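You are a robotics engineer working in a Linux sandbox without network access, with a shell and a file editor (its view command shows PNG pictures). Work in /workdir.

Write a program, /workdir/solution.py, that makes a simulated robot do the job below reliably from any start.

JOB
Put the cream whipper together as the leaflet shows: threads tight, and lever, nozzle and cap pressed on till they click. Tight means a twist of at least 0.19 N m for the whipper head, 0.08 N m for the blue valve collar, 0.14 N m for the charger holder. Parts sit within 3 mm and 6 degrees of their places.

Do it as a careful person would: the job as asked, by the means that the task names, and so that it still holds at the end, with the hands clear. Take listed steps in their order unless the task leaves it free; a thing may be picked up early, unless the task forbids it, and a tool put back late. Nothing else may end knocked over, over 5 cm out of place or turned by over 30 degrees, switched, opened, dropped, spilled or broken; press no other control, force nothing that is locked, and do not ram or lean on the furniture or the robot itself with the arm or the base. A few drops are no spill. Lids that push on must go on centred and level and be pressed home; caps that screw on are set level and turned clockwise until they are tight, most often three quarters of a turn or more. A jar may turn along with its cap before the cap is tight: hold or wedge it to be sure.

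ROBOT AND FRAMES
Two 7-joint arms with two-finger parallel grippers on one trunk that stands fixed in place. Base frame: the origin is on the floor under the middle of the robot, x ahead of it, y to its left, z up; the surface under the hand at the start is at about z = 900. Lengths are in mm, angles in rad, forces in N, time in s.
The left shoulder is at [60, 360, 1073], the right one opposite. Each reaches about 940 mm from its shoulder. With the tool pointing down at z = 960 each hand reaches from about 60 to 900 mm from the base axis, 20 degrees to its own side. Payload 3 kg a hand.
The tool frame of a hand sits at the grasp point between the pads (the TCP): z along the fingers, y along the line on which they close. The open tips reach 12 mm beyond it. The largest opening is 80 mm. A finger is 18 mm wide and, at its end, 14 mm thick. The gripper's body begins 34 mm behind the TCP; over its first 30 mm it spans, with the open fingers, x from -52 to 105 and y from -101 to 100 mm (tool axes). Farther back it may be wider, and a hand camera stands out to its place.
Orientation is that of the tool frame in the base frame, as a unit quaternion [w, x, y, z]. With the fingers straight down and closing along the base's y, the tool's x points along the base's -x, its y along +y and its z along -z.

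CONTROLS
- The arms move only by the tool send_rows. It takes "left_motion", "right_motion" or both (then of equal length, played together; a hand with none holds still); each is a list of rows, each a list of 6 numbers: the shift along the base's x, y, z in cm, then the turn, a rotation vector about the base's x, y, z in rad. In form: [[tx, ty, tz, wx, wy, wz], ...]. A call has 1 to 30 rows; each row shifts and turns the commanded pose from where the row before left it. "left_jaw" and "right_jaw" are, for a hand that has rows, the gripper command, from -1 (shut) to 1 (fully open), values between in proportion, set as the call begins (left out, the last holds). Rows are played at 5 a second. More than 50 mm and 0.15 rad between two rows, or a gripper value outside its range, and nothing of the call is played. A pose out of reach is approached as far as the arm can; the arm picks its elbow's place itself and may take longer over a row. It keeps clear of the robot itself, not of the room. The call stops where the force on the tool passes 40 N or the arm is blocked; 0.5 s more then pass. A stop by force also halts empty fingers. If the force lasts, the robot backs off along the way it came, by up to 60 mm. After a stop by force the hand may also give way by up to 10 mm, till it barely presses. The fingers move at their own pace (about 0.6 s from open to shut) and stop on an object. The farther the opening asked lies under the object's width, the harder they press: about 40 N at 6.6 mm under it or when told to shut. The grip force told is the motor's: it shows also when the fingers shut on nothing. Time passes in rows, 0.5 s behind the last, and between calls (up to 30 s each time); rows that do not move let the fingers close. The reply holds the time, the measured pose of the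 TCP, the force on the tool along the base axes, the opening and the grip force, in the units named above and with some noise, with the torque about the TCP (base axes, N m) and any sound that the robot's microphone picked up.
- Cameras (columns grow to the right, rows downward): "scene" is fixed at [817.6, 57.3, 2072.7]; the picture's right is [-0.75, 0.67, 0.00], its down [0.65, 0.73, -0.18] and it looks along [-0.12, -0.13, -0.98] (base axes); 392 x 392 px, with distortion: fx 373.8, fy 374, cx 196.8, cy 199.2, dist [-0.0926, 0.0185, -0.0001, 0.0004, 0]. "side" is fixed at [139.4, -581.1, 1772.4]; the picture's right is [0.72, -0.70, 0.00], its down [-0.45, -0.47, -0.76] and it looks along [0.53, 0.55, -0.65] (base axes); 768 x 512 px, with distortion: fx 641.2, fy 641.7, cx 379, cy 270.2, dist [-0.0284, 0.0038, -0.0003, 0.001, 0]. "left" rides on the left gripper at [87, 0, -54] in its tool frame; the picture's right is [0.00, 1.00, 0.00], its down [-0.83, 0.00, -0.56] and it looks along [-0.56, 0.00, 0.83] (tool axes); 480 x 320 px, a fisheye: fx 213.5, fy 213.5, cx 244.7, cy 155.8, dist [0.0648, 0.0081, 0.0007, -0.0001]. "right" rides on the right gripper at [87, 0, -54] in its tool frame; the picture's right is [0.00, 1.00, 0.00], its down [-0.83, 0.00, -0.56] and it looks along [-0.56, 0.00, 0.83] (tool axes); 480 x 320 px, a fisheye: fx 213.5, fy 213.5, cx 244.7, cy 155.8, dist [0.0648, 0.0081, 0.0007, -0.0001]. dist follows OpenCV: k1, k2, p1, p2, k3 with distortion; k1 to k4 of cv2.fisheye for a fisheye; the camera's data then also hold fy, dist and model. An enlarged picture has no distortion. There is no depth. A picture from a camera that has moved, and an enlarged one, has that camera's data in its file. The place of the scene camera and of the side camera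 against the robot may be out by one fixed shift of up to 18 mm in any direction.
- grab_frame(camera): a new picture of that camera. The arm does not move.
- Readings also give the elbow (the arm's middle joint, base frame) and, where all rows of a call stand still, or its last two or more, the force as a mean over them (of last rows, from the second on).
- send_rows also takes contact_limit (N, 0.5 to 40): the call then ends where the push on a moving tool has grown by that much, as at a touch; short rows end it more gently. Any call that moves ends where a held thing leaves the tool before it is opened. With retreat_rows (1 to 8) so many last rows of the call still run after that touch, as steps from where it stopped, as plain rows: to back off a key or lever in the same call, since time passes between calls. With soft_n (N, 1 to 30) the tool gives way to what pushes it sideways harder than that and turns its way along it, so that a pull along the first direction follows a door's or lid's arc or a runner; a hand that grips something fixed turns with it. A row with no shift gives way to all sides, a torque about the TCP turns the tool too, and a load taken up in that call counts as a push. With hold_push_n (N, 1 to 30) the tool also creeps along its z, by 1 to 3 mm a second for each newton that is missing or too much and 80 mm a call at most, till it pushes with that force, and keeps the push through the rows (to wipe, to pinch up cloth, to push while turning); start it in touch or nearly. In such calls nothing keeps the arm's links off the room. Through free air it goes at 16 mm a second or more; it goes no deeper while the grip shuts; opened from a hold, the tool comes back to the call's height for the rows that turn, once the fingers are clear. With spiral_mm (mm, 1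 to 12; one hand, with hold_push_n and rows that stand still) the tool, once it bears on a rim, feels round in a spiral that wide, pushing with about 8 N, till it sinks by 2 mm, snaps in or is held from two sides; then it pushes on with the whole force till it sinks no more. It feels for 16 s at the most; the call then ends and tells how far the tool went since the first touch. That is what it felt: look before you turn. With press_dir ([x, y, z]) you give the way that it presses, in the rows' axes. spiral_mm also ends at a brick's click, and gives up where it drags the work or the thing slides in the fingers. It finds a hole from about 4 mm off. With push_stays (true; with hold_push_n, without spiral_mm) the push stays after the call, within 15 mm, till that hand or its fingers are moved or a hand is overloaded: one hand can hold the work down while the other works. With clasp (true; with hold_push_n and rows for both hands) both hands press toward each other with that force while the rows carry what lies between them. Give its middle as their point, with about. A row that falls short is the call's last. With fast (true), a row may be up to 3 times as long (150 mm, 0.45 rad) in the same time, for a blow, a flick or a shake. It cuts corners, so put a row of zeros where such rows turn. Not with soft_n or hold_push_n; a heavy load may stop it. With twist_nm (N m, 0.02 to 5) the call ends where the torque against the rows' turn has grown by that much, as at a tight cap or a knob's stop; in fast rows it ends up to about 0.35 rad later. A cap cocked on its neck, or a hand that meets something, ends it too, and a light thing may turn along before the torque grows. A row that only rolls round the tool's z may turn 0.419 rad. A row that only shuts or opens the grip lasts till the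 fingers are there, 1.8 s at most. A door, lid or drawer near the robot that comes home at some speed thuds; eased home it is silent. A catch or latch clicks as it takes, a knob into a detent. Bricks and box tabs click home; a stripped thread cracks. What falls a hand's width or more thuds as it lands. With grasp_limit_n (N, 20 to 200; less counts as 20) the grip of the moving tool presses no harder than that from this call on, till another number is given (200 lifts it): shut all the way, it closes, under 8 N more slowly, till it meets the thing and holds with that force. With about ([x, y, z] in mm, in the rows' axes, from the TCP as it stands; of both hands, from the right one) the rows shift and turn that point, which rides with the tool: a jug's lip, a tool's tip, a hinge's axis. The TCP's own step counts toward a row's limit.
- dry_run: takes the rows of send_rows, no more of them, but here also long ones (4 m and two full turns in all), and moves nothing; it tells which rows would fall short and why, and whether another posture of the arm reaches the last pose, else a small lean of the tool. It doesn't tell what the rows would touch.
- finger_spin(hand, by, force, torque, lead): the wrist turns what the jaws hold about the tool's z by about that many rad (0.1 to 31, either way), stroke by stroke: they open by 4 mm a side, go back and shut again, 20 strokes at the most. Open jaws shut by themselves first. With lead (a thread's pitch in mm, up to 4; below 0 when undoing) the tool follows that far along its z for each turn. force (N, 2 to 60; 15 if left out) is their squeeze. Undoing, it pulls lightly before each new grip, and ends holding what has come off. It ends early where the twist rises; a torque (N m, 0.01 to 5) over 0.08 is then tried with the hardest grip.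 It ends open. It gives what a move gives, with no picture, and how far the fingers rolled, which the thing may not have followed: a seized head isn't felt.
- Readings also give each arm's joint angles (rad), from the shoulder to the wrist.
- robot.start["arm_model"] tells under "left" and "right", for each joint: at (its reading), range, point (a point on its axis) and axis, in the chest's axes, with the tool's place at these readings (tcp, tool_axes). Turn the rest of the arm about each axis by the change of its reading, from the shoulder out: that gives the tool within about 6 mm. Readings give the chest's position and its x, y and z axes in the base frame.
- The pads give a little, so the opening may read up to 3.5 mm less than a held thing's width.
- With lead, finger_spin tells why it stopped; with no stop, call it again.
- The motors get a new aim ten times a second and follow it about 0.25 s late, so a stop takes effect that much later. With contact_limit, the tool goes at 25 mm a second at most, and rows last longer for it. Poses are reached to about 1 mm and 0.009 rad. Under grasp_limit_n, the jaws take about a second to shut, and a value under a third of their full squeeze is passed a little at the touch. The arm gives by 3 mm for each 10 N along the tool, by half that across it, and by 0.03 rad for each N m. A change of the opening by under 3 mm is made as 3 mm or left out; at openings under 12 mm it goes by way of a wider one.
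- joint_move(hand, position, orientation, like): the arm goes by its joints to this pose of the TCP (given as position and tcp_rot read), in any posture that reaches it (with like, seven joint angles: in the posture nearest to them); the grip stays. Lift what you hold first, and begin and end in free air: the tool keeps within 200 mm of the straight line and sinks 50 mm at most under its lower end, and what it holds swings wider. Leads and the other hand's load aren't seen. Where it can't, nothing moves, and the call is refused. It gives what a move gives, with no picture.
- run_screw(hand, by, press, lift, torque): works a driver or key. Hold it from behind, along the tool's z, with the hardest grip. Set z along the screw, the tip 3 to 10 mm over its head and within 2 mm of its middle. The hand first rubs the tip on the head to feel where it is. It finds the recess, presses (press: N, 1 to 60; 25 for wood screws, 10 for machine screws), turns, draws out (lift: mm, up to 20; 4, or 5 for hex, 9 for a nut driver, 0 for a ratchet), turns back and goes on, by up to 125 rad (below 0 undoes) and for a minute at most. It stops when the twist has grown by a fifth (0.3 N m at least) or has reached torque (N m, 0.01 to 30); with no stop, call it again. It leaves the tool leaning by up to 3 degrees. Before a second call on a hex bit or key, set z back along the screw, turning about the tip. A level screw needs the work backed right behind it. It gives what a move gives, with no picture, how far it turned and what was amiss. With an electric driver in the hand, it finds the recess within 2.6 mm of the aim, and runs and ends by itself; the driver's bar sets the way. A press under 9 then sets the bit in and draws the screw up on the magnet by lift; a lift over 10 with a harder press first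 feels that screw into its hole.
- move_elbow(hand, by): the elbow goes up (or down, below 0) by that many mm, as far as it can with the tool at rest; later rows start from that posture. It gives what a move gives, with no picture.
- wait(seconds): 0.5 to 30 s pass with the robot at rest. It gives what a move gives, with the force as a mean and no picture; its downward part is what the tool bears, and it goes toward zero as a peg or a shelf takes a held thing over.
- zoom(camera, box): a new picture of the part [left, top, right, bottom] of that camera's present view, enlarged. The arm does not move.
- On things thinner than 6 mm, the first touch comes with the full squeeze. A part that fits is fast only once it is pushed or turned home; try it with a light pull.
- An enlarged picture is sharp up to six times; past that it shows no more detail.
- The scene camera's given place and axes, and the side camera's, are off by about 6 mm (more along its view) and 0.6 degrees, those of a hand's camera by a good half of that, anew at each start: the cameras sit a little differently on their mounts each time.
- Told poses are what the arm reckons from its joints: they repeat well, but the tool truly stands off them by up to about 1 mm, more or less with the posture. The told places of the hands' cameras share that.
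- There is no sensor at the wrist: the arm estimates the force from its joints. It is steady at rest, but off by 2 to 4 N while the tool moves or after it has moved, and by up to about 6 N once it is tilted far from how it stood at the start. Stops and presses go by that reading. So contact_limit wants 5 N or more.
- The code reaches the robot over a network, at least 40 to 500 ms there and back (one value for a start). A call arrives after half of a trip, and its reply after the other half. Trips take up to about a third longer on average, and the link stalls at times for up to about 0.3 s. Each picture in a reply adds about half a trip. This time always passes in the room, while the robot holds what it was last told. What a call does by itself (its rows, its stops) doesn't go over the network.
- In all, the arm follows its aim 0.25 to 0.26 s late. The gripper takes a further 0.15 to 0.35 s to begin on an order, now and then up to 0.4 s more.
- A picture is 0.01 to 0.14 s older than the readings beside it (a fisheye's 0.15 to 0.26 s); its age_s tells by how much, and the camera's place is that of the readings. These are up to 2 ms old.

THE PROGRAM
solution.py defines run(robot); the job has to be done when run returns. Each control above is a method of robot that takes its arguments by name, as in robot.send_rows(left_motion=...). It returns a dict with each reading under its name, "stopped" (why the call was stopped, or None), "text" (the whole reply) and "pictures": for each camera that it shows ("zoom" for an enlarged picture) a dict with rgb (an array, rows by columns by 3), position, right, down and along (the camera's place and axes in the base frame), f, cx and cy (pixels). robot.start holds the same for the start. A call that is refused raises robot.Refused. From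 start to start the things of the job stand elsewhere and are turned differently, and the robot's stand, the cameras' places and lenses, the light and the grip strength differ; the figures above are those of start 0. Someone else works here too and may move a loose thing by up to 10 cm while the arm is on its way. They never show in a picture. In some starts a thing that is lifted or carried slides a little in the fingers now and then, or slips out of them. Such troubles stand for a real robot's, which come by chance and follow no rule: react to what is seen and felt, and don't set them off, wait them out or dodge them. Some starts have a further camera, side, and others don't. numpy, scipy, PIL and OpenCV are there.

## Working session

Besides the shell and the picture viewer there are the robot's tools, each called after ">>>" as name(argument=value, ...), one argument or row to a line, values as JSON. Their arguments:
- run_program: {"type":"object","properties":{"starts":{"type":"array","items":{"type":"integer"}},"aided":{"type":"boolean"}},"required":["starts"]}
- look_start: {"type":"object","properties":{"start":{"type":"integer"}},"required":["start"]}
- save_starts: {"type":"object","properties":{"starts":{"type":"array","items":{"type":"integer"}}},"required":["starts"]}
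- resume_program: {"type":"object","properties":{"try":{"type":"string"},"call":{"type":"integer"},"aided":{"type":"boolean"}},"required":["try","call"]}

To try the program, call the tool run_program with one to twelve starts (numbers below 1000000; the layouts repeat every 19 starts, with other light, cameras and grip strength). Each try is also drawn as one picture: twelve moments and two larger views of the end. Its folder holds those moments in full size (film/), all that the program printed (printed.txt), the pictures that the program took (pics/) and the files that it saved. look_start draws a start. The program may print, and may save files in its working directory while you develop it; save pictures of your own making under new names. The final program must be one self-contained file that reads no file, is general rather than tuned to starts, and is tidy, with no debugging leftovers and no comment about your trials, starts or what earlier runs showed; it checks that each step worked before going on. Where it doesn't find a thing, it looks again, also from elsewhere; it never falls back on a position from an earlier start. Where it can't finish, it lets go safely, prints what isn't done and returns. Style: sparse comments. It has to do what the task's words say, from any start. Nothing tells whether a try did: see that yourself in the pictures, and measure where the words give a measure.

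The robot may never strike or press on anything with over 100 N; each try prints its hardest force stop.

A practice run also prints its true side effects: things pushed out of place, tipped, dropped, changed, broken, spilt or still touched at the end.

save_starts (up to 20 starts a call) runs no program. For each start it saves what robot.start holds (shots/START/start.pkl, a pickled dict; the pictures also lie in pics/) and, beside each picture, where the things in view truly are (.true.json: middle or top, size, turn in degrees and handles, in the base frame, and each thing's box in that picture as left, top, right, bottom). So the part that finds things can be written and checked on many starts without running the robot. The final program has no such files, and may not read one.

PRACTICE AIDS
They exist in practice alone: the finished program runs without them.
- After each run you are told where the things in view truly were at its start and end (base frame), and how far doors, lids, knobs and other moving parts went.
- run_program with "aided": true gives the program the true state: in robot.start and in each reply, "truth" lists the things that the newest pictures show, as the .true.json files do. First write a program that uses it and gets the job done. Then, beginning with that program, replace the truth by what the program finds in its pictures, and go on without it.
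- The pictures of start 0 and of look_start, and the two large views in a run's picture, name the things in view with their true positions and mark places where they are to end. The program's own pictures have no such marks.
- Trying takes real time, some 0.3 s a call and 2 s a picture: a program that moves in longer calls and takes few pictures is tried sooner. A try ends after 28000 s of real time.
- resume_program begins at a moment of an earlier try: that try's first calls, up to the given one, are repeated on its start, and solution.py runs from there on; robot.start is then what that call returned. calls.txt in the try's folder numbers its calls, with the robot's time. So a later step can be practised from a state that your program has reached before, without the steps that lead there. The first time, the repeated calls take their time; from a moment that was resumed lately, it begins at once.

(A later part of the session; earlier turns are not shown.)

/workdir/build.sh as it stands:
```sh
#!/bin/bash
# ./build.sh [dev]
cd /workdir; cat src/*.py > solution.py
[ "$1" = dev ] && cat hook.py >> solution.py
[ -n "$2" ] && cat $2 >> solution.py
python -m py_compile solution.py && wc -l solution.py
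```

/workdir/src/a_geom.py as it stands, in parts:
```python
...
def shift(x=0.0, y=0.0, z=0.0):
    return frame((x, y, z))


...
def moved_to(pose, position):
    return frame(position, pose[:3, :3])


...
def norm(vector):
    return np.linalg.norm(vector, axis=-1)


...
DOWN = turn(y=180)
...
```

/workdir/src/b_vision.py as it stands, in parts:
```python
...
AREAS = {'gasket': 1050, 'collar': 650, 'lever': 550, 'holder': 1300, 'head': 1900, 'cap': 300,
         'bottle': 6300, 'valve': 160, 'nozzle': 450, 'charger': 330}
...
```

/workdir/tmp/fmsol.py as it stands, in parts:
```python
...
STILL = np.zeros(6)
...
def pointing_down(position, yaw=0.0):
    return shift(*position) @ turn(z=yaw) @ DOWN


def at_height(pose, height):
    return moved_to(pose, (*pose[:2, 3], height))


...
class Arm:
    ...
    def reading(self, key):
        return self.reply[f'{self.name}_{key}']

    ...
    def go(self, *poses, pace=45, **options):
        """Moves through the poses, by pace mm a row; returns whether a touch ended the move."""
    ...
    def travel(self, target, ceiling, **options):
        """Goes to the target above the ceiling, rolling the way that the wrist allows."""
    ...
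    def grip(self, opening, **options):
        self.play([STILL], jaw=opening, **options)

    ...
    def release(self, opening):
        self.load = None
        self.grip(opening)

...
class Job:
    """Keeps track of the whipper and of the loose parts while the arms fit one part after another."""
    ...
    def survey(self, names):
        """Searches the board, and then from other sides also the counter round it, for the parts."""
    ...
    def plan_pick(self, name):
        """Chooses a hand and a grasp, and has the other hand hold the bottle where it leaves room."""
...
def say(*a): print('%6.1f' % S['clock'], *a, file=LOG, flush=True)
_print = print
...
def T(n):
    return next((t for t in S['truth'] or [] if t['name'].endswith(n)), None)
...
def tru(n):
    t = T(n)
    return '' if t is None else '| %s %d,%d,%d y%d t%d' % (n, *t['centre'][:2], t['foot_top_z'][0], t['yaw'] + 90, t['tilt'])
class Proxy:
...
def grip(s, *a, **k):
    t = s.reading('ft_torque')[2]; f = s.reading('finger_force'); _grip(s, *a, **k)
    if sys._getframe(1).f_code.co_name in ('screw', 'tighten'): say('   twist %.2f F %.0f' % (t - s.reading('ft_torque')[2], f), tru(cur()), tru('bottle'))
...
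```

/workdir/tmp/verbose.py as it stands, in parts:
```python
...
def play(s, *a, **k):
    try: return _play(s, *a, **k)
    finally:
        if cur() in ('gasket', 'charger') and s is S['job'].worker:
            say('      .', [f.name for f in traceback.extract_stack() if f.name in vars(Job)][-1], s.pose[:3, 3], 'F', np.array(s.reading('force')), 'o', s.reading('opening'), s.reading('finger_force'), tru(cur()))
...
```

>>> run_program(
  starts=[304,306,323,325,342,344,361,363,380,211],
  aided=true,
)

```text
start 304: the program ran to its end; ended at 739 s after 339 calls; force stops 0; side effects: none; picture: runs/042_start304/film.png
truly, at the start (base frame, mm): whipper bottle middle [660.0, 40.0, 1033.0], turned -90.0 degrees; red gasket middle [600.0, 190.0, 969.0], turned -90.0 degrees; brass valve middle [600.0, 310.0, 977.0], turned -90.0 degrees; cream charger middle [745.0, -110.0, 997.0], turned -90.0 degrees; whipper head middle [730.0, 195.0, 982.0], turned -90.0 degrees; blue valve collar middle [730.0, 320.0, 983.0], turned -90.0 degrees; blue lever middle [601.0, -100.0, 972.0], turned -90.0 degrees; charger holder middle [745.0, -200.0, 1000.0], turned -90.0 degrees; white nozzle middle [615.0, -200.0, 986.0], turned -90.0 degrees; red nozzle cap middle [675.0, -280.0, 972.0], turned -90.0 degrees; pastry board middle [685.0, 40.0, 938.0], turned -90.0 degrees; kitchen scale tare button middle [664.0, 465.0, 919.0], slid to -0.0 (shut 0.0, open 2.0); dial middle [890.0, 350.0, 948.0], turned to 0.0 degrees (shut 0.0, open 355.0)
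truly, at the end (base frame, mm): whipper bottle middle [660.0, 40.0, 1033.0], turned -90.0 degrees; red gasket middle [660.0, 39.0, 1099.0], turned -75.0 degrees; brass valve middle [600.0, 310.0, 977.0], turned -90.0 degrees; cream charger middle [745.0, -110.0, 997.0], turned -90.0 degrees; whipper head middle [730.0, 195.0, 982.0], turned -90.0 degrees; blue valve collar middle [730.0, 320.0, 983.0], turned -90.0 degrees; blue lever middle [601.0, -100.0, 972.0], turned -90.0 degrees; charger holder middle [745.0, -200.0, 1000.0], turned -90.0 degrees; white nozzle middle [615.0, -200.0, 986.0], turned -90.0 degrees; red nozzle cap middle [675.0, -280.0, 972.0], turned -90.0 degrees; pastry board middle [685.0, 40.0, 938.0], turned -90.0 degrees; lid middle [960.0, 50.0, 944.0], turned -82.0 degrees; cream cheese tub middle [960.0, 50.0, 923.0], turned -82.0 degrees; dial middle [890.0, 350.0, 948.0], turned to 0.0 degrees (shut 0.0, open 355.0); lid middle [1050.0, 220.0, 1020.0], turned -100.0 degrees; kitchen timer middle [890.0, 350.0, 917.0], turned -90.0 degrees
truly, parts that move: kitchen scale tare button slides from 0 (shut) to 2 (open) mm: -0 at the start, -0 to -0 on the way, -0 at the end; dial turns from 0 (shut) to 355 (open) degrees: 0 at the start, 0 to 0 on the way, 0 at the end
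{'BTrue': 14, 'ATrue': 15, 'Bdrop': 1, 'BTrueL': 1, 'lost': 1}

start 306: the program ran to its end; ended at 373 s after 176 calls; force stops 0; side effects: whipper gasket is still touched; picture: runs/042_start306/film.png
truly, at the start (base frame, mm): whipper bottle middle [660.0, -10.0, 1033.0], turned -90.0 degrees; red gasket middle [600.0, 140.0, 969.0], turned -90.0 degrees; brass valve middle [600.0, 260.0, 977.0], turned -90.0 degrees; cream charger middle [745.0, -160.0, 997.0], turned -90.0 degrees; whipper head middle [730.0, 145.0, 982.0], turned -90.0 degrees; blue valve collar middle [730.0, 270.0, 983.0], turned -90.0 degrees; blue lever middle [601.0, -150.0, 972.0], turned -90.0 degrees; charger holder middle [745.0, -250.0, 1000.0], turned -90.0 degrees; white nozzle middle [615.0, -250.0, 986.0], turned -90.0 degrees; red nozzle cap middle [675.0, -330.0, 972.0], turned -90.0 degrees
truly, at the end (base frame, mm): whipper bottle middle [660.0, -10.0, 1033.0], turned -90.0 degrees; red gasket middle [601.0, 142.0, 990.0], turned -76.0 degrees; brass valve middle [600.0, 260.0, 977.0], turned -90.0 degrees; cream charger middle [745.0, -160.0, 997.0], turned -90.0 degrees; whipper head middle [730.0, 145.0, 982.0], turned -90.0 degrees; blue valve collar middle [730.0, 270.0, 983.0], turned -90.0 degrees; blue lever middle [601.0, -150.0, 972.0], turned -90.0 degrees; charger holder middle [745.0, -250.0, 1000.0], turned -90.0 degrees; white nozzle middle [615.0, -250.0, 986.0], turned -90.0 degrees; red nozzle cap middle [675.0, -330.0, 972.0], turned -90.0 degrees; pastry board middle [685.0, -10.0, 938.0], turned -90.0 degrees; dial middle [890.0, 300.0, 948.0], turned to 0.0 degrees (shut 0.0, open 355.0); kitchen timer middle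 [890.0, 300.0, 917.0], turned -90.0 degrees; kitchen scale middle [750.0, 470.0, 909.0], turned -90.0 degrees; lid middle [960.0, 0.0, 944.0], turned -82.0 degrees; cream cheese tub middle [960.0, 0.0, 923.0], turned -82.0 degrees
truly, parts that move: dial turns from 0 (shut) to 355 (open) degrees: 0 at the start, 0 to 0 on the way, 0 at the end
{'BTrue': 8, 'ATrue': 7, 'Adrop': 1, 'lost': 1}

start 323: the program ran to its end; ended at 213 s after 102 calls; force stops 0; side effects: whipper gasket is still touched; picture: runs/042_start323/film.png
truly, at the start (base frame, mm): whipper bottle middle [660.0, 40.0, 1033.0], turned -90.0 degrees; red gasket middle [600.0, 190.0, 969.0], turned -90.0 degrees; brass valve middle [600.0, 310.0, 977.0], turned -90.0 degrees; cream charger middle [745.0, -110.0, 997.0], turned -90.0 degrees; whipper head middle [730.0, 195.0, 982.0], turned -90.0 degrees; blue valve collar middle [730.0, 320.0, 983.0], turned -90.0 degrees; blue lever middle [601.0, -100.0, 972.0], turned -90.0 degrees; charger holder middle [745.0, -200.0, 1000.0], turned -90.0 degrees; white nozzle middle [615.0, -200.0, 986.0], turned -90.0 degrees; red nozzle cap middle [675.0, -280.0, 972.0], turned -90.0 degrees; pastry board middle [685.0, 40.0, 938.0], turned -90.0 degrees
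truly, at the end (base frame, mm): whipper bottle middle [660.0, 40.0, 1033.0], turned -90.0 degrees; red gasket middle [600.0, 178.0, 995.0], turned -105.0 degrees; brass valve middle [600.0, 310.0, 977.0], turned -90.0 degrees; cream charger middle [745.0, -110.0, 997.0], turned -90.0 degrees; whipper head middle [730.0, 195.0, 982.0], turned -90.0 degrees; blue valve collar middle [730.0, 320.0, 983.0], turned -90.0 degrees; blue lever middle [601.0, -100.0, 972.0], turned -90.0 degrees; charger holder middle [745.0, -200.0, 1000.0], turned -90.0 degrees; white nozzle middle [615.0, -200.0, 986.0], turned -90.0 degrees; red nozzle cap middle [675.0, -280.0, 972.0], turned -90.0 degrees; pastry board middle [685.0, 40.0, 938.0], turned -90.0 degrees; kitchen scale tare button middle [664.0, 465.0, 919.0], slid to -0.0 (shut 0.0, open 2.0); dial middle [890.0, 350.0, 948.0], turned to 0.0 degrees (shut 0.0, open 355.0); kitchen timer middle [890.0, 350.0, 917.0], turned -90.0 degrees; kitchen scale middle [750.0, 520.0, 909.0], turned -90.0 degrees; lid middle [960.0, 50.0, 944.0], turned -82.0 degrees
truly, parts that move: kitchen scale tare button slides from 0 (shut) to 2 (open) mm: -0 at the start, -0 to -0 on the way, -0 at the end; dial turns from 0 (shut) to 355 (open) degrees: 0 at the start, 0 to 0 on the way, 0 at the end
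{'BTrue': 4, 'ATrue': 4, 'BFalse': 1, 'lost': 1}

start 325: the program ran to its end; ended at 407 s after 194 calls; force stops 0; side effects: none; picture: runs/042_start325/film.png
truly, at the start (base frame, mm): whipper bottle middle [660.0, -10.0, 1033.0], turned -90.0 degrees; red gasket middle [600.0, 140.0, 969.0], turned -90.0 degrees; brass valve middle [600.0, 260.0, 977.0], turned -90.0 degrees; cream charger middle [745.0, -160.0, 997.0], turned -90.0 degrees; whipper head middle [730.0, 145.0, 982.0], turned -90.0 degrees; blue valve collar middle [730.0, 270.0, 983.0], turned -90.0 degrees; blue lever middle [601.0, -150.0, 972.0], turned -90.0 degrees; charger holder middle [745.0, -250.0, 1000.0], turned -90.0 degrees; white nozzle middle [615.0, -250.0, 986.0], turned -90.0 degrees; red nozzle cap middle [675.0, -330.0, 972.0], turned -90.0 degrees; pastry board middle [685.0, -10.0, 938.0], turned -90.0 degrees; kitchen scale tare button middle [664.0, 415.0, 919.0], slid to -0.0 (shut 0.0, open 2.0)
truly, at the end (base frame, mm): whipper bottle middle [660.0, -10.0, 1033.0], turned -90.0 degrees; red gasket middle [660.0, -10.0, 1099.0], turned -105.0 degrees; brass valve middle [600.0, 260.0, 977.0], turned -90.0 degrees; cream charger middle [745.0, -160.0, 997.0], turned -90.0 degrees; whipper head middle [730.0, 145.0, 982.0], turned -90.0 degrees; blue valve collar middle [730.0, 270.0, 983.0], turned -90.0 degrees; blue lever middle [601.0, -150.0, 972.0], turned -90.0 degrees; charger holder middle [745.0, -250.0, 1000.0], turned -90.0 degrees; white nozzle middle [615.0, -250.0, 986.0], turned -90.0 degrees; red nozzle cap middle [675.0, -330.0, 972.0], turned -90.0 degrees; pastry board middle [685.0, -10.0, 938.0], turned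 -90.0 degrees; kitchen scale tare button middle [664.0, 415.0, 919.0], slid to -0.0 (shut 0.0, open 2.0); dial middle [890.0, 300.0, 948.0], turned to 0.0 degrees (shut 0.0, open 355.0); kitchen timer middle [890.0, 300.0, 917.0], turned -90.0 degrees; kitchen scale middle [750.0, 470.0, 909.0], turned -90.0 degrees; lid middle [960.0, 0.0, 944.0], turned -82.0 degrees
truly, parts that move: kitchen scale tare button slides from 0 (shut) to 2 (open) mm: -0 at the start, -0 to -0 on the way, -0 at the end; dial turns from 0 (shut) to 355 (open) degrees: 0 at the start, 0 to 0 on the way, 0 at the end
{'BTrue': 8, 'ATrue': 8, 'Bdrop': 1, 'Adrop': 1, 'lost': 1}

start 342: the program ran to its end; ended at 42 s after 19 calls; force stops 0; side effects: none; picture: runs/042_start342/film.png
truly, at the start (base frame, mm): whipper bottle middle [660.0, 40.0, 1033.0], turned -90.0 degrees; red gasket middle [600.0, 190.0, 969.0], turned -90.0 degrees; brass valve middle [600.0, 310.0, 977.0], turned -90.0 degrees; cream charger middle [745.0, -110.0, 997.0], turned -90.0 degrees; whipper head middle [730.0, 195.0, 982.0], turned -90.0 degrees; blue valve collar middle [730.0, 320.0, 983.0], turned -90.0 degrees; blue lever middle [601.0, -100.0, 972.0], turned -90.0 degrees; charger holder middle [745.0, -200.0, 1000.0], turned -90.0 degrees; white nozzle middle [615.0, -200.0, 986.0], turned -90.0 degrees; red nozzle cap middle [675.0, -280.0, 972.0], turned -90.0 degrees; pastry board middle [685.0, 40.0, 938.0], turned -90.0 degrees; kitchen scale tare button middle [664.0, 465.0, 919.0], slid to -0.0 (shut 0.0, open 2.0)
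truly, at the end (base frame, mm): whipper bottle middle [660.0, 40.0, 1033.0], turned -90.0 degrees; red gasket middle [595.0, 176.0, 969.0], turned 76.0 degrees; brass valve middle [600.0, 310.0, 977.0], turned -90.0 degrees; cream charger middle [745.0, -110.0, 997.0], turned -90.0 degrees; whipper head middle [730.0, 195.0, 982.0], turned -90.0 degrees; blue valve collar middle [730.0, 320.0, 983.0], turned -90.0 degrees; blue lever middle [601.0, -100.0, 972.0], turned -90.0 degrees; charger holder middle [745.0, -200.0, 1000.0], turned -90.0 degrees; white nozzle middle [615.0, -200.0, 986.0], turned -90.0 degrees; red nozzle cap middle [675.0, -280.0, 972.0], turned -90.0 degrees; pastry board middle [685.0, 40.0, 938.0], turned -90.0 degrees; lid middle [960.0, 50.0, 944.0], turned -82.0 degrees; cream cheese tub middle [960.0, 50.0, 923.0], turned -82.0 degrees; dial middle [890.0, 350.0, 948.0], turned to 0.0 degrees (shut 0.0, open 355.0); lid middle [1050.0, 220.0, 1020.0], turned -100.0 degrees
truly, parts that move: kitchen scale tare button slides from 0 (shut) to 2 (open) mm: -0 at the start, -0 to -0 on the way, -0 at the end; dial turns from 0 (shut) to 355 (open) degrees: 0 at the start, 0 to 0 on the way, 0 at the end
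{'BTrue': 1, 'Adrop': 1, 'lost': 1}

start 344: the program ran to its end; ended at 591 s after 265 calls; force stops 1, the hardest at 40 N; side effects: whipper gasket is still touched; picture: runs/042_start344/film.png
truly, at the start (base frame, mm): whipper bottle middle [660.0, -10.0, 1033.0], turned -90.0 degrees; red gasket middle [600.0, 140.0, 969.0], turned -90.0 degrees; brass valve middle [600.0, 260.0, 977.0], turned -90.0 degrees; cream charger middle [745.0, -160.0, 997.0], turned -90.0 degrees; whipper head middle [730.0, 145.0, 982.0], turned -90.0 degrees; blue valve collar middle [730.0, 270.0, 983.0], turned -90.0 degrees; blue lever middle [601.0, -150.0, 972.0], turned -90.0 degrees; charger holder middle [745.0, -250.0, 1000.0], turned -90.0 degrees; white nozzle middle [615.0, -250.0, 986.0], turned -90.0 degrees; red nozzle cap middle [675.0, -330.0, 972.0], turned -90.0 degrees; pastry board middle [685.0, -10.0, 938.0], turned -90.0 degrees
truly, at the end (base frame, mm): whipper bottle middle [660.0, -10.0, 1033.0], turned -90.0 degrees; red gasket middle [600.0, 128.0, 995.0], turned -75.0 degrees; brass valve middle [600.0, 260.0, 977.0], turned -90.0 degrees; cream charger middle [745.0, -160.0, 997.0], turned -90.0 degrees; whipper head middle [730.0, 145.0, 982.0], turned -90.0 degrees; blue valve collar middle [730.0, 270.0, 983.0], turned -90.0 degrees; blue lever middle [601.0, -150.0, 972.0], turned -90.0 degrees; charger holder middle [745.0, -250.0, 1000.0], turned -90.0 degrees; white nozzle middle [615.0, -250.0, 986.0], turned -90.0 degrees; red nozzle cap middle [675.0, -330.0, 972.0], turned -90.0 degrees; pastry board middle [685.0, -10.0, 938.0], turned -90.0 degrees; kitchen scale tare button middle [664.0, 415.0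, 919.0], slid to -0.0 (shut 0.0, open 2.0); dial middle [890.0, 300.0, 948.0], turned to 0.0 degrees (shut 0.0, open 355.0); kitchen timer middle [890.0, 300.0, 917.0], turned -90.0 degrees; kitchen scale middle [750.0, 470.0, 909.0], turned -90.0 degrees; lid middle [960.0, 0.0, 944.0], turned -82.0 degrees
truly, parts that move: kitchen scale tare button slides from 0 (shut) to 2 (open) mm: -0 at the start, -0 to -0 on the way, -0 at the end; dial turns from 0 (shut) to 355 (open) degrees: 0 at the start, 0 to 0 on the way, 0 at the end
{'BTrue': 12, 'ATrue': 11, 'AFalse': 1, 'lost': 1}

start 361: the program ran to its end; ended at 28 s after 12 calls; force stops 0; side effects: whipper gasket is still touched; picture: runs/042_start361/film.png
truly, at the start (base frame, mm): whipper bottle middle [660.0, 40.0, 1033.0], turned -90.0 degrees; red gasket middle [600.0, 190.0, 969.0], turned -90.0 degrees; brass valve middle [600.0, 310.0, 977.0], turned -90.0 degrees; cream charger middle [745.0, -110.0, 997.0], turned -90.0 degrees; whipper head middle [730.0, 195.0, 982.0], turned -90.0 degrees; blue valve collar middle [730.0, 320.0, 983.0], turned -90.0 degrees; blue lever middle [601.0, -100.0, 972.0], turned -90.0 degrees; charger holder middle [745.0, -200.0, 1000.0], turned -90.0 degrees; white nozzle middle [615.0, -200.0, 986.0], turned -90.0 degrees; red nozzle cap middle [675.0, -280.0, 972.0], turned -90.0 degrees; kitchen scale tare button middle [664.0, 465.0, 919.0], slid to -0.0 (shut 0.0, open 2.0)
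truly, at the end (base frame, mm): whipper bottle middle [660.0, 40.0, 1033.0], turned -90.0 degrees; red gasket middle [604.0, 179.0, 996.0], turned -105.0 degrees; brass valve middle [600.0, 310.0, 977.0], turned -90.0 degrees; cream charger middle [745.0, -110.0, 997.0], turned -90.0 degrees; whipper head middle [730.0, 195.0, 982.0], turned -90.0 degrees; blue valve collar middle [730.0, 320.0, 983.0], turned -90.0 degrees; blue lever middle [601.0, -100.0, 972.0], turned -90.0 degrees; charger holder middle [745.0, -200.0, 1000.0], turned -90.0 degrees; white nozzle middle [615.0, -200.0, 986.0], turned -90.0 degrees; red nozzle cap middle [675.0, -280.0, 972.0], turned -90.0 degrees; pastry board middle [685.0, 40.0, 938.0], turned -90.0 degrees; kitchen scale tare button middle [664.0, 465.0, 919.0], slid to -0.0 (shut 0.0, open 2.0); dial middle [890.0, 350.0, 948.0], turned to 0.0 degrees (shut 0.0, open 355.0); kitchen timer middle [890.0, 350.0, 917.0], turned -90.0 degrees; kitchen scale middle [750.0, 520.0, 909.0], turned -90.0 degrees; lid middle [960.0, 50.0, 944.0], turned -82.0 degrees
truly, parts that move: kitchen scale tare button slides from 0 (shut) to 2 (open) mm: -0 at the start, -0 to -0 on the way, -0 at the end; dial turns from 0 (shut) to 355 (open) degrees: 0 at the start, 0 to 0 on the way, 0 at the end
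{'BFalse': 1, 'lost': 1}

start 363: the program ran to its end; ended at 203 s after 88 calls; force stops 1, the hardest at 40 N; side effects: none; picture: runs/042_start363/film.png
truly, at the start (base frame, mm): whipper bottle middle [660.0, -10.0, 1033.0], turned -90.0 degrees; red gasket middle [600.0, 140.0, 969.0], turned -90.0 degrees; brass valve middle [600.0, 260.0, 977.0], turned -90.0 degrees; cream charger middle [745.0, -160.0, 997.0], turned -90.0 degrees; whipper head middle [730.0, 145.0, 982.0], turned -90.0 degrees; blue valve collar middle [730.0, 270.0, 983.0], turned -90.0 degrees; blue lever middle [601.0, -150.0, 972.0], turned -90.0 degrees; charger holder middle [745.0, -250.0, 1000.0], turned -90.0 degrees; white nozzle middle [615.0, -250.0, 986.0], turned -90.0 degrees; red nozzle cap middle [675.0, -330.0, 972.0], turned -90.0 degrees; pastry board middle [685.0, -10.0, 938.0], turned -90.0 degrees
truly, at the end (base frame, mm): whipper bottle middle [660.0, -10.0, 1033.0], turned -90.0 degrees; red gasket middle [660.0, -10.0, 1099.0], turned -92.0 degrees; brass valve middle [600.0, 260.0, 977.0], turned -90.0 degrees; cream charger middle [745.0, -160.0, 997.0], turned -90.0 degrees; whipper head middle [730.0, 145.0, 982.0], turned -90.0 degrees; blue valve collar middle [730.0, 270.0, 983.0], turned -90.0 degrees; blue lever middle [601.0, -150.0, 972.0], turned -90.0 degrees; charger holder middle [745.0, -250.0, 1000.0], turned -90.0 degrees; white nozzle middle [615.0, -250.0, 986.0], turned -90.0 degrees; red nozzle cap middle [675.0, -330.0, 972.0], turned -90.0 degrees; pastry board middle [685.0, -10.0, 938.0], turned -90.0 degrees; kitchen scale tare button middle [664.0, 415.0, 919.0], slid to -0.0 (shut 0.0, open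 2.0); dial middle [890.0, 300.0, 948.0], turned to 0.0 degrees (shut 0.0, open 355.0); kitchen timer middle [890.0, 300.0, 917.0], turned -90.0 degrees; kitchen scale middle [750.0, 470.0, 909.0], turned -90.0 degrees; lid middle [960.0, 0.0, 944.0], turned -82.0 degrees
truly, parts that move: kitchen scale tare button slides from 0 (shut) to 2 (open) mm: -0 at the start, -0 to -0 on the way, -0 at the end; dial turns from 0 (shut) to 355 (open) degrees: 0 at the start, 0 to 0 on the way, 0 at the end
{'BTrue': 4, 'ATrue': 3, 'Adrop': 1, 'lost': 1}

start 380: the program ran to its end; ended at 699 s after 286 calls; force stops 0; side effects: none; picture: runs/042_start380/film.png
truly, at the start (base frame, mm): whipper bottle middle [660.0, 40.0, 1033.0], turned -90.0 degrees; red gasket middle [600.0, 190.0, 969.0], turned -90.0 degrees; brass valve middle [600.0, 310.0, 977.0], turned -90.0 degrees; cream charger middle [745.0, -110.0, 997.0], turned -90.0 degrees; whipper head middle [730.0, 195.0, 982.0], turned -90.0 degrees; blue valve collar middle [730.0, 320.0, 983.0], turned -90.0 degrees; blue lever middle [601.0, -100.0, 972.0], turned -90.0 degrees; charger holder middle [745.0, -200.0, 1000.0], turned -90.0 degrees; white nozzle middle [615.0, -200.0, 986.0], turned -90.0 degrees; red nozzle cap middle [675.0, -280.0, 972.0], turned -90.0 degrees
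truly, at the end (base frame, mm): whipper bottle middle [660.0, 40.0, 1033.0], turned -90.0 degrees; red gasket middle [660.0, 40.0, 1099.0], turned -75.0 degrees; brass valve middle [600.0, 310.0, 977.0], turned -90.0 degrees; cream charger middle [745.0, -110.0, 997.0], turned -90.0 degrees; whipper head middle [730.0, 195.0, 982.0], turned -90.0 degrees; blue valve collar middle [730.0, 320.0, 983.0], turned -90.0 degrees; blue lever middle [601.0, -100.0, 972.0], turned -90.0 degrees; charger holder middle [745.0, -200.0, 1000.0], turned -90.0 degrees; white nozzle middle [615.0, -200.0, 986.0], turned -90.0 degrees; red nozzle cap middle [675.0, -280.0, 972.0], turned -90.0 degrees; pastry board middle [685.0, 40.0, 938.0], turned -90.0 degrees; kitchen scale tare button middle [664.0, 465.0, 919.0], slid to -0.0 (shut 0.0, open 2.0); dial middle [890.0, 350.0, 948.0], turned to 0.0 degrees (shut 0.0, open 355.0); kitchen timer middle [890.0, 350.0, 917.0], turned -90.0 degrees; kitchen scale middle [750.0, 520.0, 909.0], turned -90.0 degrees; lid middle [960.0, 50.0, 944.0], turned -82.0 degrees
truly, parts that move: kitchen scale tare button slides from 0 (shut) to 2 (open) mm: -0 at the start, -0 to -0 on the way, -0 at the end; dial turns from 0 (shut) to 355 (open) degrees: 0 at the start, 0 to 0 on the way, 0 at the end
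{'BTrue': 13, 'ATrue': 12, 'Adrop': 1, 'lost': 1}

start 211: the program ran to its end; ended at 127 s after 58 calls; force stops 0; side effects: whipper gasket is still touched; picture: runs/042_start211/film.png
truly, at the start (base frame, mm): whipper bottle middle [660.0, -10.0, 1033.0], turned -90.0 degrees; red gasket middle [600.0, 140.0, 969.0], turned -90.0 degrees; brass valve middle [600.0, 260.0, 977.0], turned -90.0 degrees; cream charger middle [745.0, -160.0, 997.0], turned -90.0 degrees; whipper head middle [730.0, 145.0, 982.0], turned -90.0 degrees; blue valve collar middle [730.0, 270.0, 983.0], turned -90.0 degrees; blue lever middle [601.0, -150.0, 972.0], turned -90.0 degrees; charger holder middle [745.0, -250.0, 1000.0], turned -90.0 degrees; white nozzle middle [615.0, -250.0, 986.0], turned -90.0 degrees; red nozzle cap middle [675.0, -330.0, 972.0], turned -90.0 degrees; kitchen scale tare button middle [664.0, 415.0, 919.0], slid to -0.0 (shut 0.0, open 2.0)
truly, at the end (base frame, mm): whipper bottle middle [660.0, -10.0, 1033.0], turned -90.0 degrees; red gasket middle [600.0, 156.0, 996.0], turned -76.0 degrees; brass valve middle [600.0, 260.0, 977.0], turned -90.0 degrees; cream charger middle [745.0, -160.0, 997.0], turned -90.0 degrees; whipper head middle [730.0, 145.0, 982.0], turned -90.0 degrees; blue valve collar middle [730.0, 270.0, 983.0], turned -90.0 degrees; blue lever middle [601.0, -150.0, 972.0], turned -90.0 degrees; charger holder middle [745.0, -250.0, 1000.0], turned -90.0 degrees; white nozzle middle [615.0, -250.0, 986.0], turned -90.0 degrees; red nozzle cap middle [675.0, -330.0, 972.0], turned -90.0 degrees; pastry board middle [685.0, -10.0, 938.0], turned -90.0 degrees; kitchen scale tare button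 middle [664.0, 415.0, 919.0], slid to -0.0 (shut 0.0, open 2.0); dial middle [890.0, 300.0, 948.0], turned to 0.0 degrees (shut 0.0, open 355.0); kitchen timer middle [890.0, 300.0, 917.0], turned -90.0 degrees; kitchen scale middle [750.0, 470.0, 909.0], turned -90.0 degrees; lid middle [960.0, 0.0, 944.0], turned -82.0 degrees
truly, parts that move: kitchen scale tare button slides from 0 (shut) to 2 (open) mm: -0 at the start, -0 to -0 on the way, -0 at the end; dial turns from 0 (shut) to 355 (open) degrees: 0 at the start, 0 to 0 on the way, 0 at the end
{'BTrue': 2, 'ATrue': 2, 'BFalse': 1, 'lost': 1}
```

```bash
cd /workdir; grep -v "/go\|  go\| OK \|grip/" runs/042_start*/log.txt | cut -c15-170
```

```text
211/log.txt: 127.0 B 31.3/23.9 31.7/24.3 32.4/23.9 32.4/23.9 32.4/24.0 z1118.8/1099 32.6/23.7 32.6/24.2 FAIL | gasket 600,156,988 y14 t4
211/log.txt: 127.0 LOST | gasket 600,156,988 y14 t4
304/log.txt: 168.6 B 20.2/17.7 20.2/17.6 19.9/17.2 19.9/17.6 19.9/17.4 z1114.8/1097 0.0/1.3 DROPPED | gasket 593,242,964 y7 t0
304/log.txt: 738.7 LOST | gasket 660,39,1094 y15 t0
306/log.txt: 373.2 A 27.8/2.9 27.7/2.3 27.7/3.2 27.7/2.4 40.6/26.3 z1114.2/1095 27.6/1.8 DROPPED | gasket 601,141,980 y14 t9
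306/log.txt: 373.2 LOST | gasket 601,141,980 y14 t9
323/log.txt: 212.8 B 20.2/18.0 20.2/18.1 36.4/21.4 36.4/20.9 36.4/21.5 z1116.9/1102 36.7/19.6 36.7/19.5 FAIL | gasket 600,178,989 y-15 t2
323/log.txt: 212.8 LOST | gasket 600,178,989 y-15 t2
325/log.txt: 338.9 B 20.2/20.7 20.2/19.9 0.7/0.0 DROPPED | gasket 601,140,964 y-15 t0
325/log.txt: 406.6 A 27.4/2.5 27.4/2.8 27.4/2.5 27.4/2.7 33.5/29.7 z1114.5/1094 27.0/0.1 DROPPED | gasket 660,-10,1094 y-15 t0
325/log.txt: 406.6 LOST | gasket 660,-10,1094 y-15 t0
342/log.txt:  42.0 A 27.7/2.8 27.6/2.9 26.7/0.0 DROPPED | gasket 595,176,964 y166 t180
342/log.txt:  42.0 LOST | gasket 595,176,964 y166 t180
344/log.txt: 590.6 A 36.5/30.3 36.5/30.0 36.5/30.0 36.5/29.6 36.5/30.1 z1117.0/1101 36.5/30.4 36.5/29.6 FAIL | gasket 600,128,989 y15 t1
344/log.txt: 590.6 LOST | gasket 600,128,989 y15 t1
361/log.txt:  27.5 B 20.9/21.1 20.5/19.3 20.5/19.9 20.5/19.4 20.5/19.5 z1114.1/1099 36.1/23.3 36.1/23.5 FAIL | gasket 604,179,989 y-15 t3
361/log.txt:  27.5 LOST | gasket 604,179,989 y-15 t3
363/log.txt: 202.4 A 28.4/2.6 28.4/2.6 28.4/2.6 28.4/2.5 27.7/0.1 z1114.4/1094 26.7/0.1 DROPPED | gasket 660,-10,1094 y-2 t0
363/log.txt: 202.4 LOST | gasket 660,-10,1094 y-2 t0
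380/log.txt: 698.5 A 25.9/3.3 25.9/4.0 25.9/3.0 25.9/3.3 35.3/39.1 z1114.4/1094 26.9/0.1 DROPPED | gasket 660,40,1094 y15 t0
380/log.txt: 698.5 LOST | gasket 660,40,1094 y15 t0
```

```bash
cd /workdir; cat > tmp/stress3.py <<'E'
def stress(j, a, until, kinds):
    def g():
        t = T('gasket'); return np.r_[t['centre'][:2], t['foot_top_z'][0]]
    def st(): return '%.1f/%.0f' % (a.reading('opening'), a.reading('finger_force'))
    def pose(p, z, yaw=0): return pointing_down((p[0], p[1], z), yaw) @ shift(y=15.5)
    def count(k): tally[k] = tally.get(k, 0) + 1
    home = g() + (0, 10, 0); n = 0; tally = {}; dice = np.random.default_rng()
    while S['clock'] < until:
        k = kinds[n % len(kinds)]; n += 1; L = [k]; dz = 2.5 * (k != 'F')
        p = g(); b = np.array(T('bottle')['centre']) + dice.normal(0, 0.4, 3); yaw = dice.choice([0, 0, -7, -15])
        if p[2] > 966 or p[2] < 960 or T('gasket')['tilt'] > 5 or p[1] - b[1] < 150:
            say('LOST', tru('gasket')); count('lost'); break
        a.travel(pose(p, 1005, yaw), 1000 if a.pose[2, 3] < 1050 else 1150, jaw=16.6)
        if norm(g() - p) > 3: continue
        p = p + dice.normal(0, 0.4, 3)
        a.go(pose(p, 989, yaw), pace=5, contact_limit=9); a.go(pose(p, 979 + dz, yaw), pace=3, contact_limit=8)
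        if a.pose[2, 3] > 984: say(k, 'missed', tru('gasket')); count('miss'); a.go(shift(z=25) @ a.pose); continue
        a.grip(0 if k == 'D' else 9.5, grasp_limit_n=20); L += ['y%d' % (T('gasket')['yaw'] + 90 - yaw), st()]
        def step(*poses, **o):
            a.go(*poses, **o); L.append(st())
            if abs(g()[2] + 16 - a.pose[2, 3]) > 9: raise Setback
        try:
            step(shift(z=25) @ a.pose, pace=12)
            step(at_height(a.pose, 1160), pose(b, 1160), pace=30)
            step(pose(b, 1127), pace=4, contact_limit=8)
            step(pose(b, 1101), pace=2, contact_limit=7); L.append('z%.1f/%d' % (a.pose[2, 3], g()[2]))
        except Setback:
            say(*L, 'DROPPED', tru('gasket')); count(k + 'drop'); continue
        rim = a.pose[2, 3]
        a.release(21); L.append('Fy%.0f' % a.reading('force')[1]); L.append(g()[2]); a.go(shift(z=20) @ a.pose, pace=15)
        ok = abs(g()[2] - 1094) < 2; count(k + str(ok))
        say(*L, 'OK' if ok else 'FAIL', tru('gasket'))
        if not ok:
            a.play([STILL] * 10); say('  waited', tru('gasket'))
        for t in range(4):
            if g()[2] > 1112: break
            p = g(); a.go(pose(p, rim + 9), jaw=16.6); a.go(pose(p, rim + 0.8), pace=3, contact_limit=6)
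            a.grip(9, grasp_limit_n=20)
            if a.reading('opening') > 11.8: rim += 0.5; a.release(17); continue
            a.go(shift(z=30) @ a.pose, pace=6, contact_limit=8)
        d = a.pose[:3, 3] - g()
        if g()[2] < 1112: say('cannot take out', tru('gasket')); count('notout'); break
        a.go(at_height(a.pose, 1160), moved_to(DOWN, (*(home + d)[:2], 1160)), moved_to(DOWN, home + d + (0, 0, 20)), pace=35)
        a.go(moved_to(DOWN, home + d + (0, 0, 0)), pace=5, contact_limit=8)
        for t in range(4):
            a.release(17 + 6 * t); a.go(shift(z=25) @ a.pose, pace=12)
            if g()[2] < 970: break
            say('  sticks on board', t); count('board'); a.go(shift(z=-27) @ a.pose, pace=5, contact_limit=7)
    _print(tally)
def run(robot):
    j = Job(Proxy(robot)); a = j.arms[0]
    try:
        j.survey(list(AREAS)); j.whipper = j.loose.pop('bottle'); j.plan_pick('gasket')
        stress(j, a, 900, 'GFD')
    except Exception as e: _print(repr(e)[:150])
E
./build.sh dev tmp/stress3.py
```

```text
1599 solution.py
```

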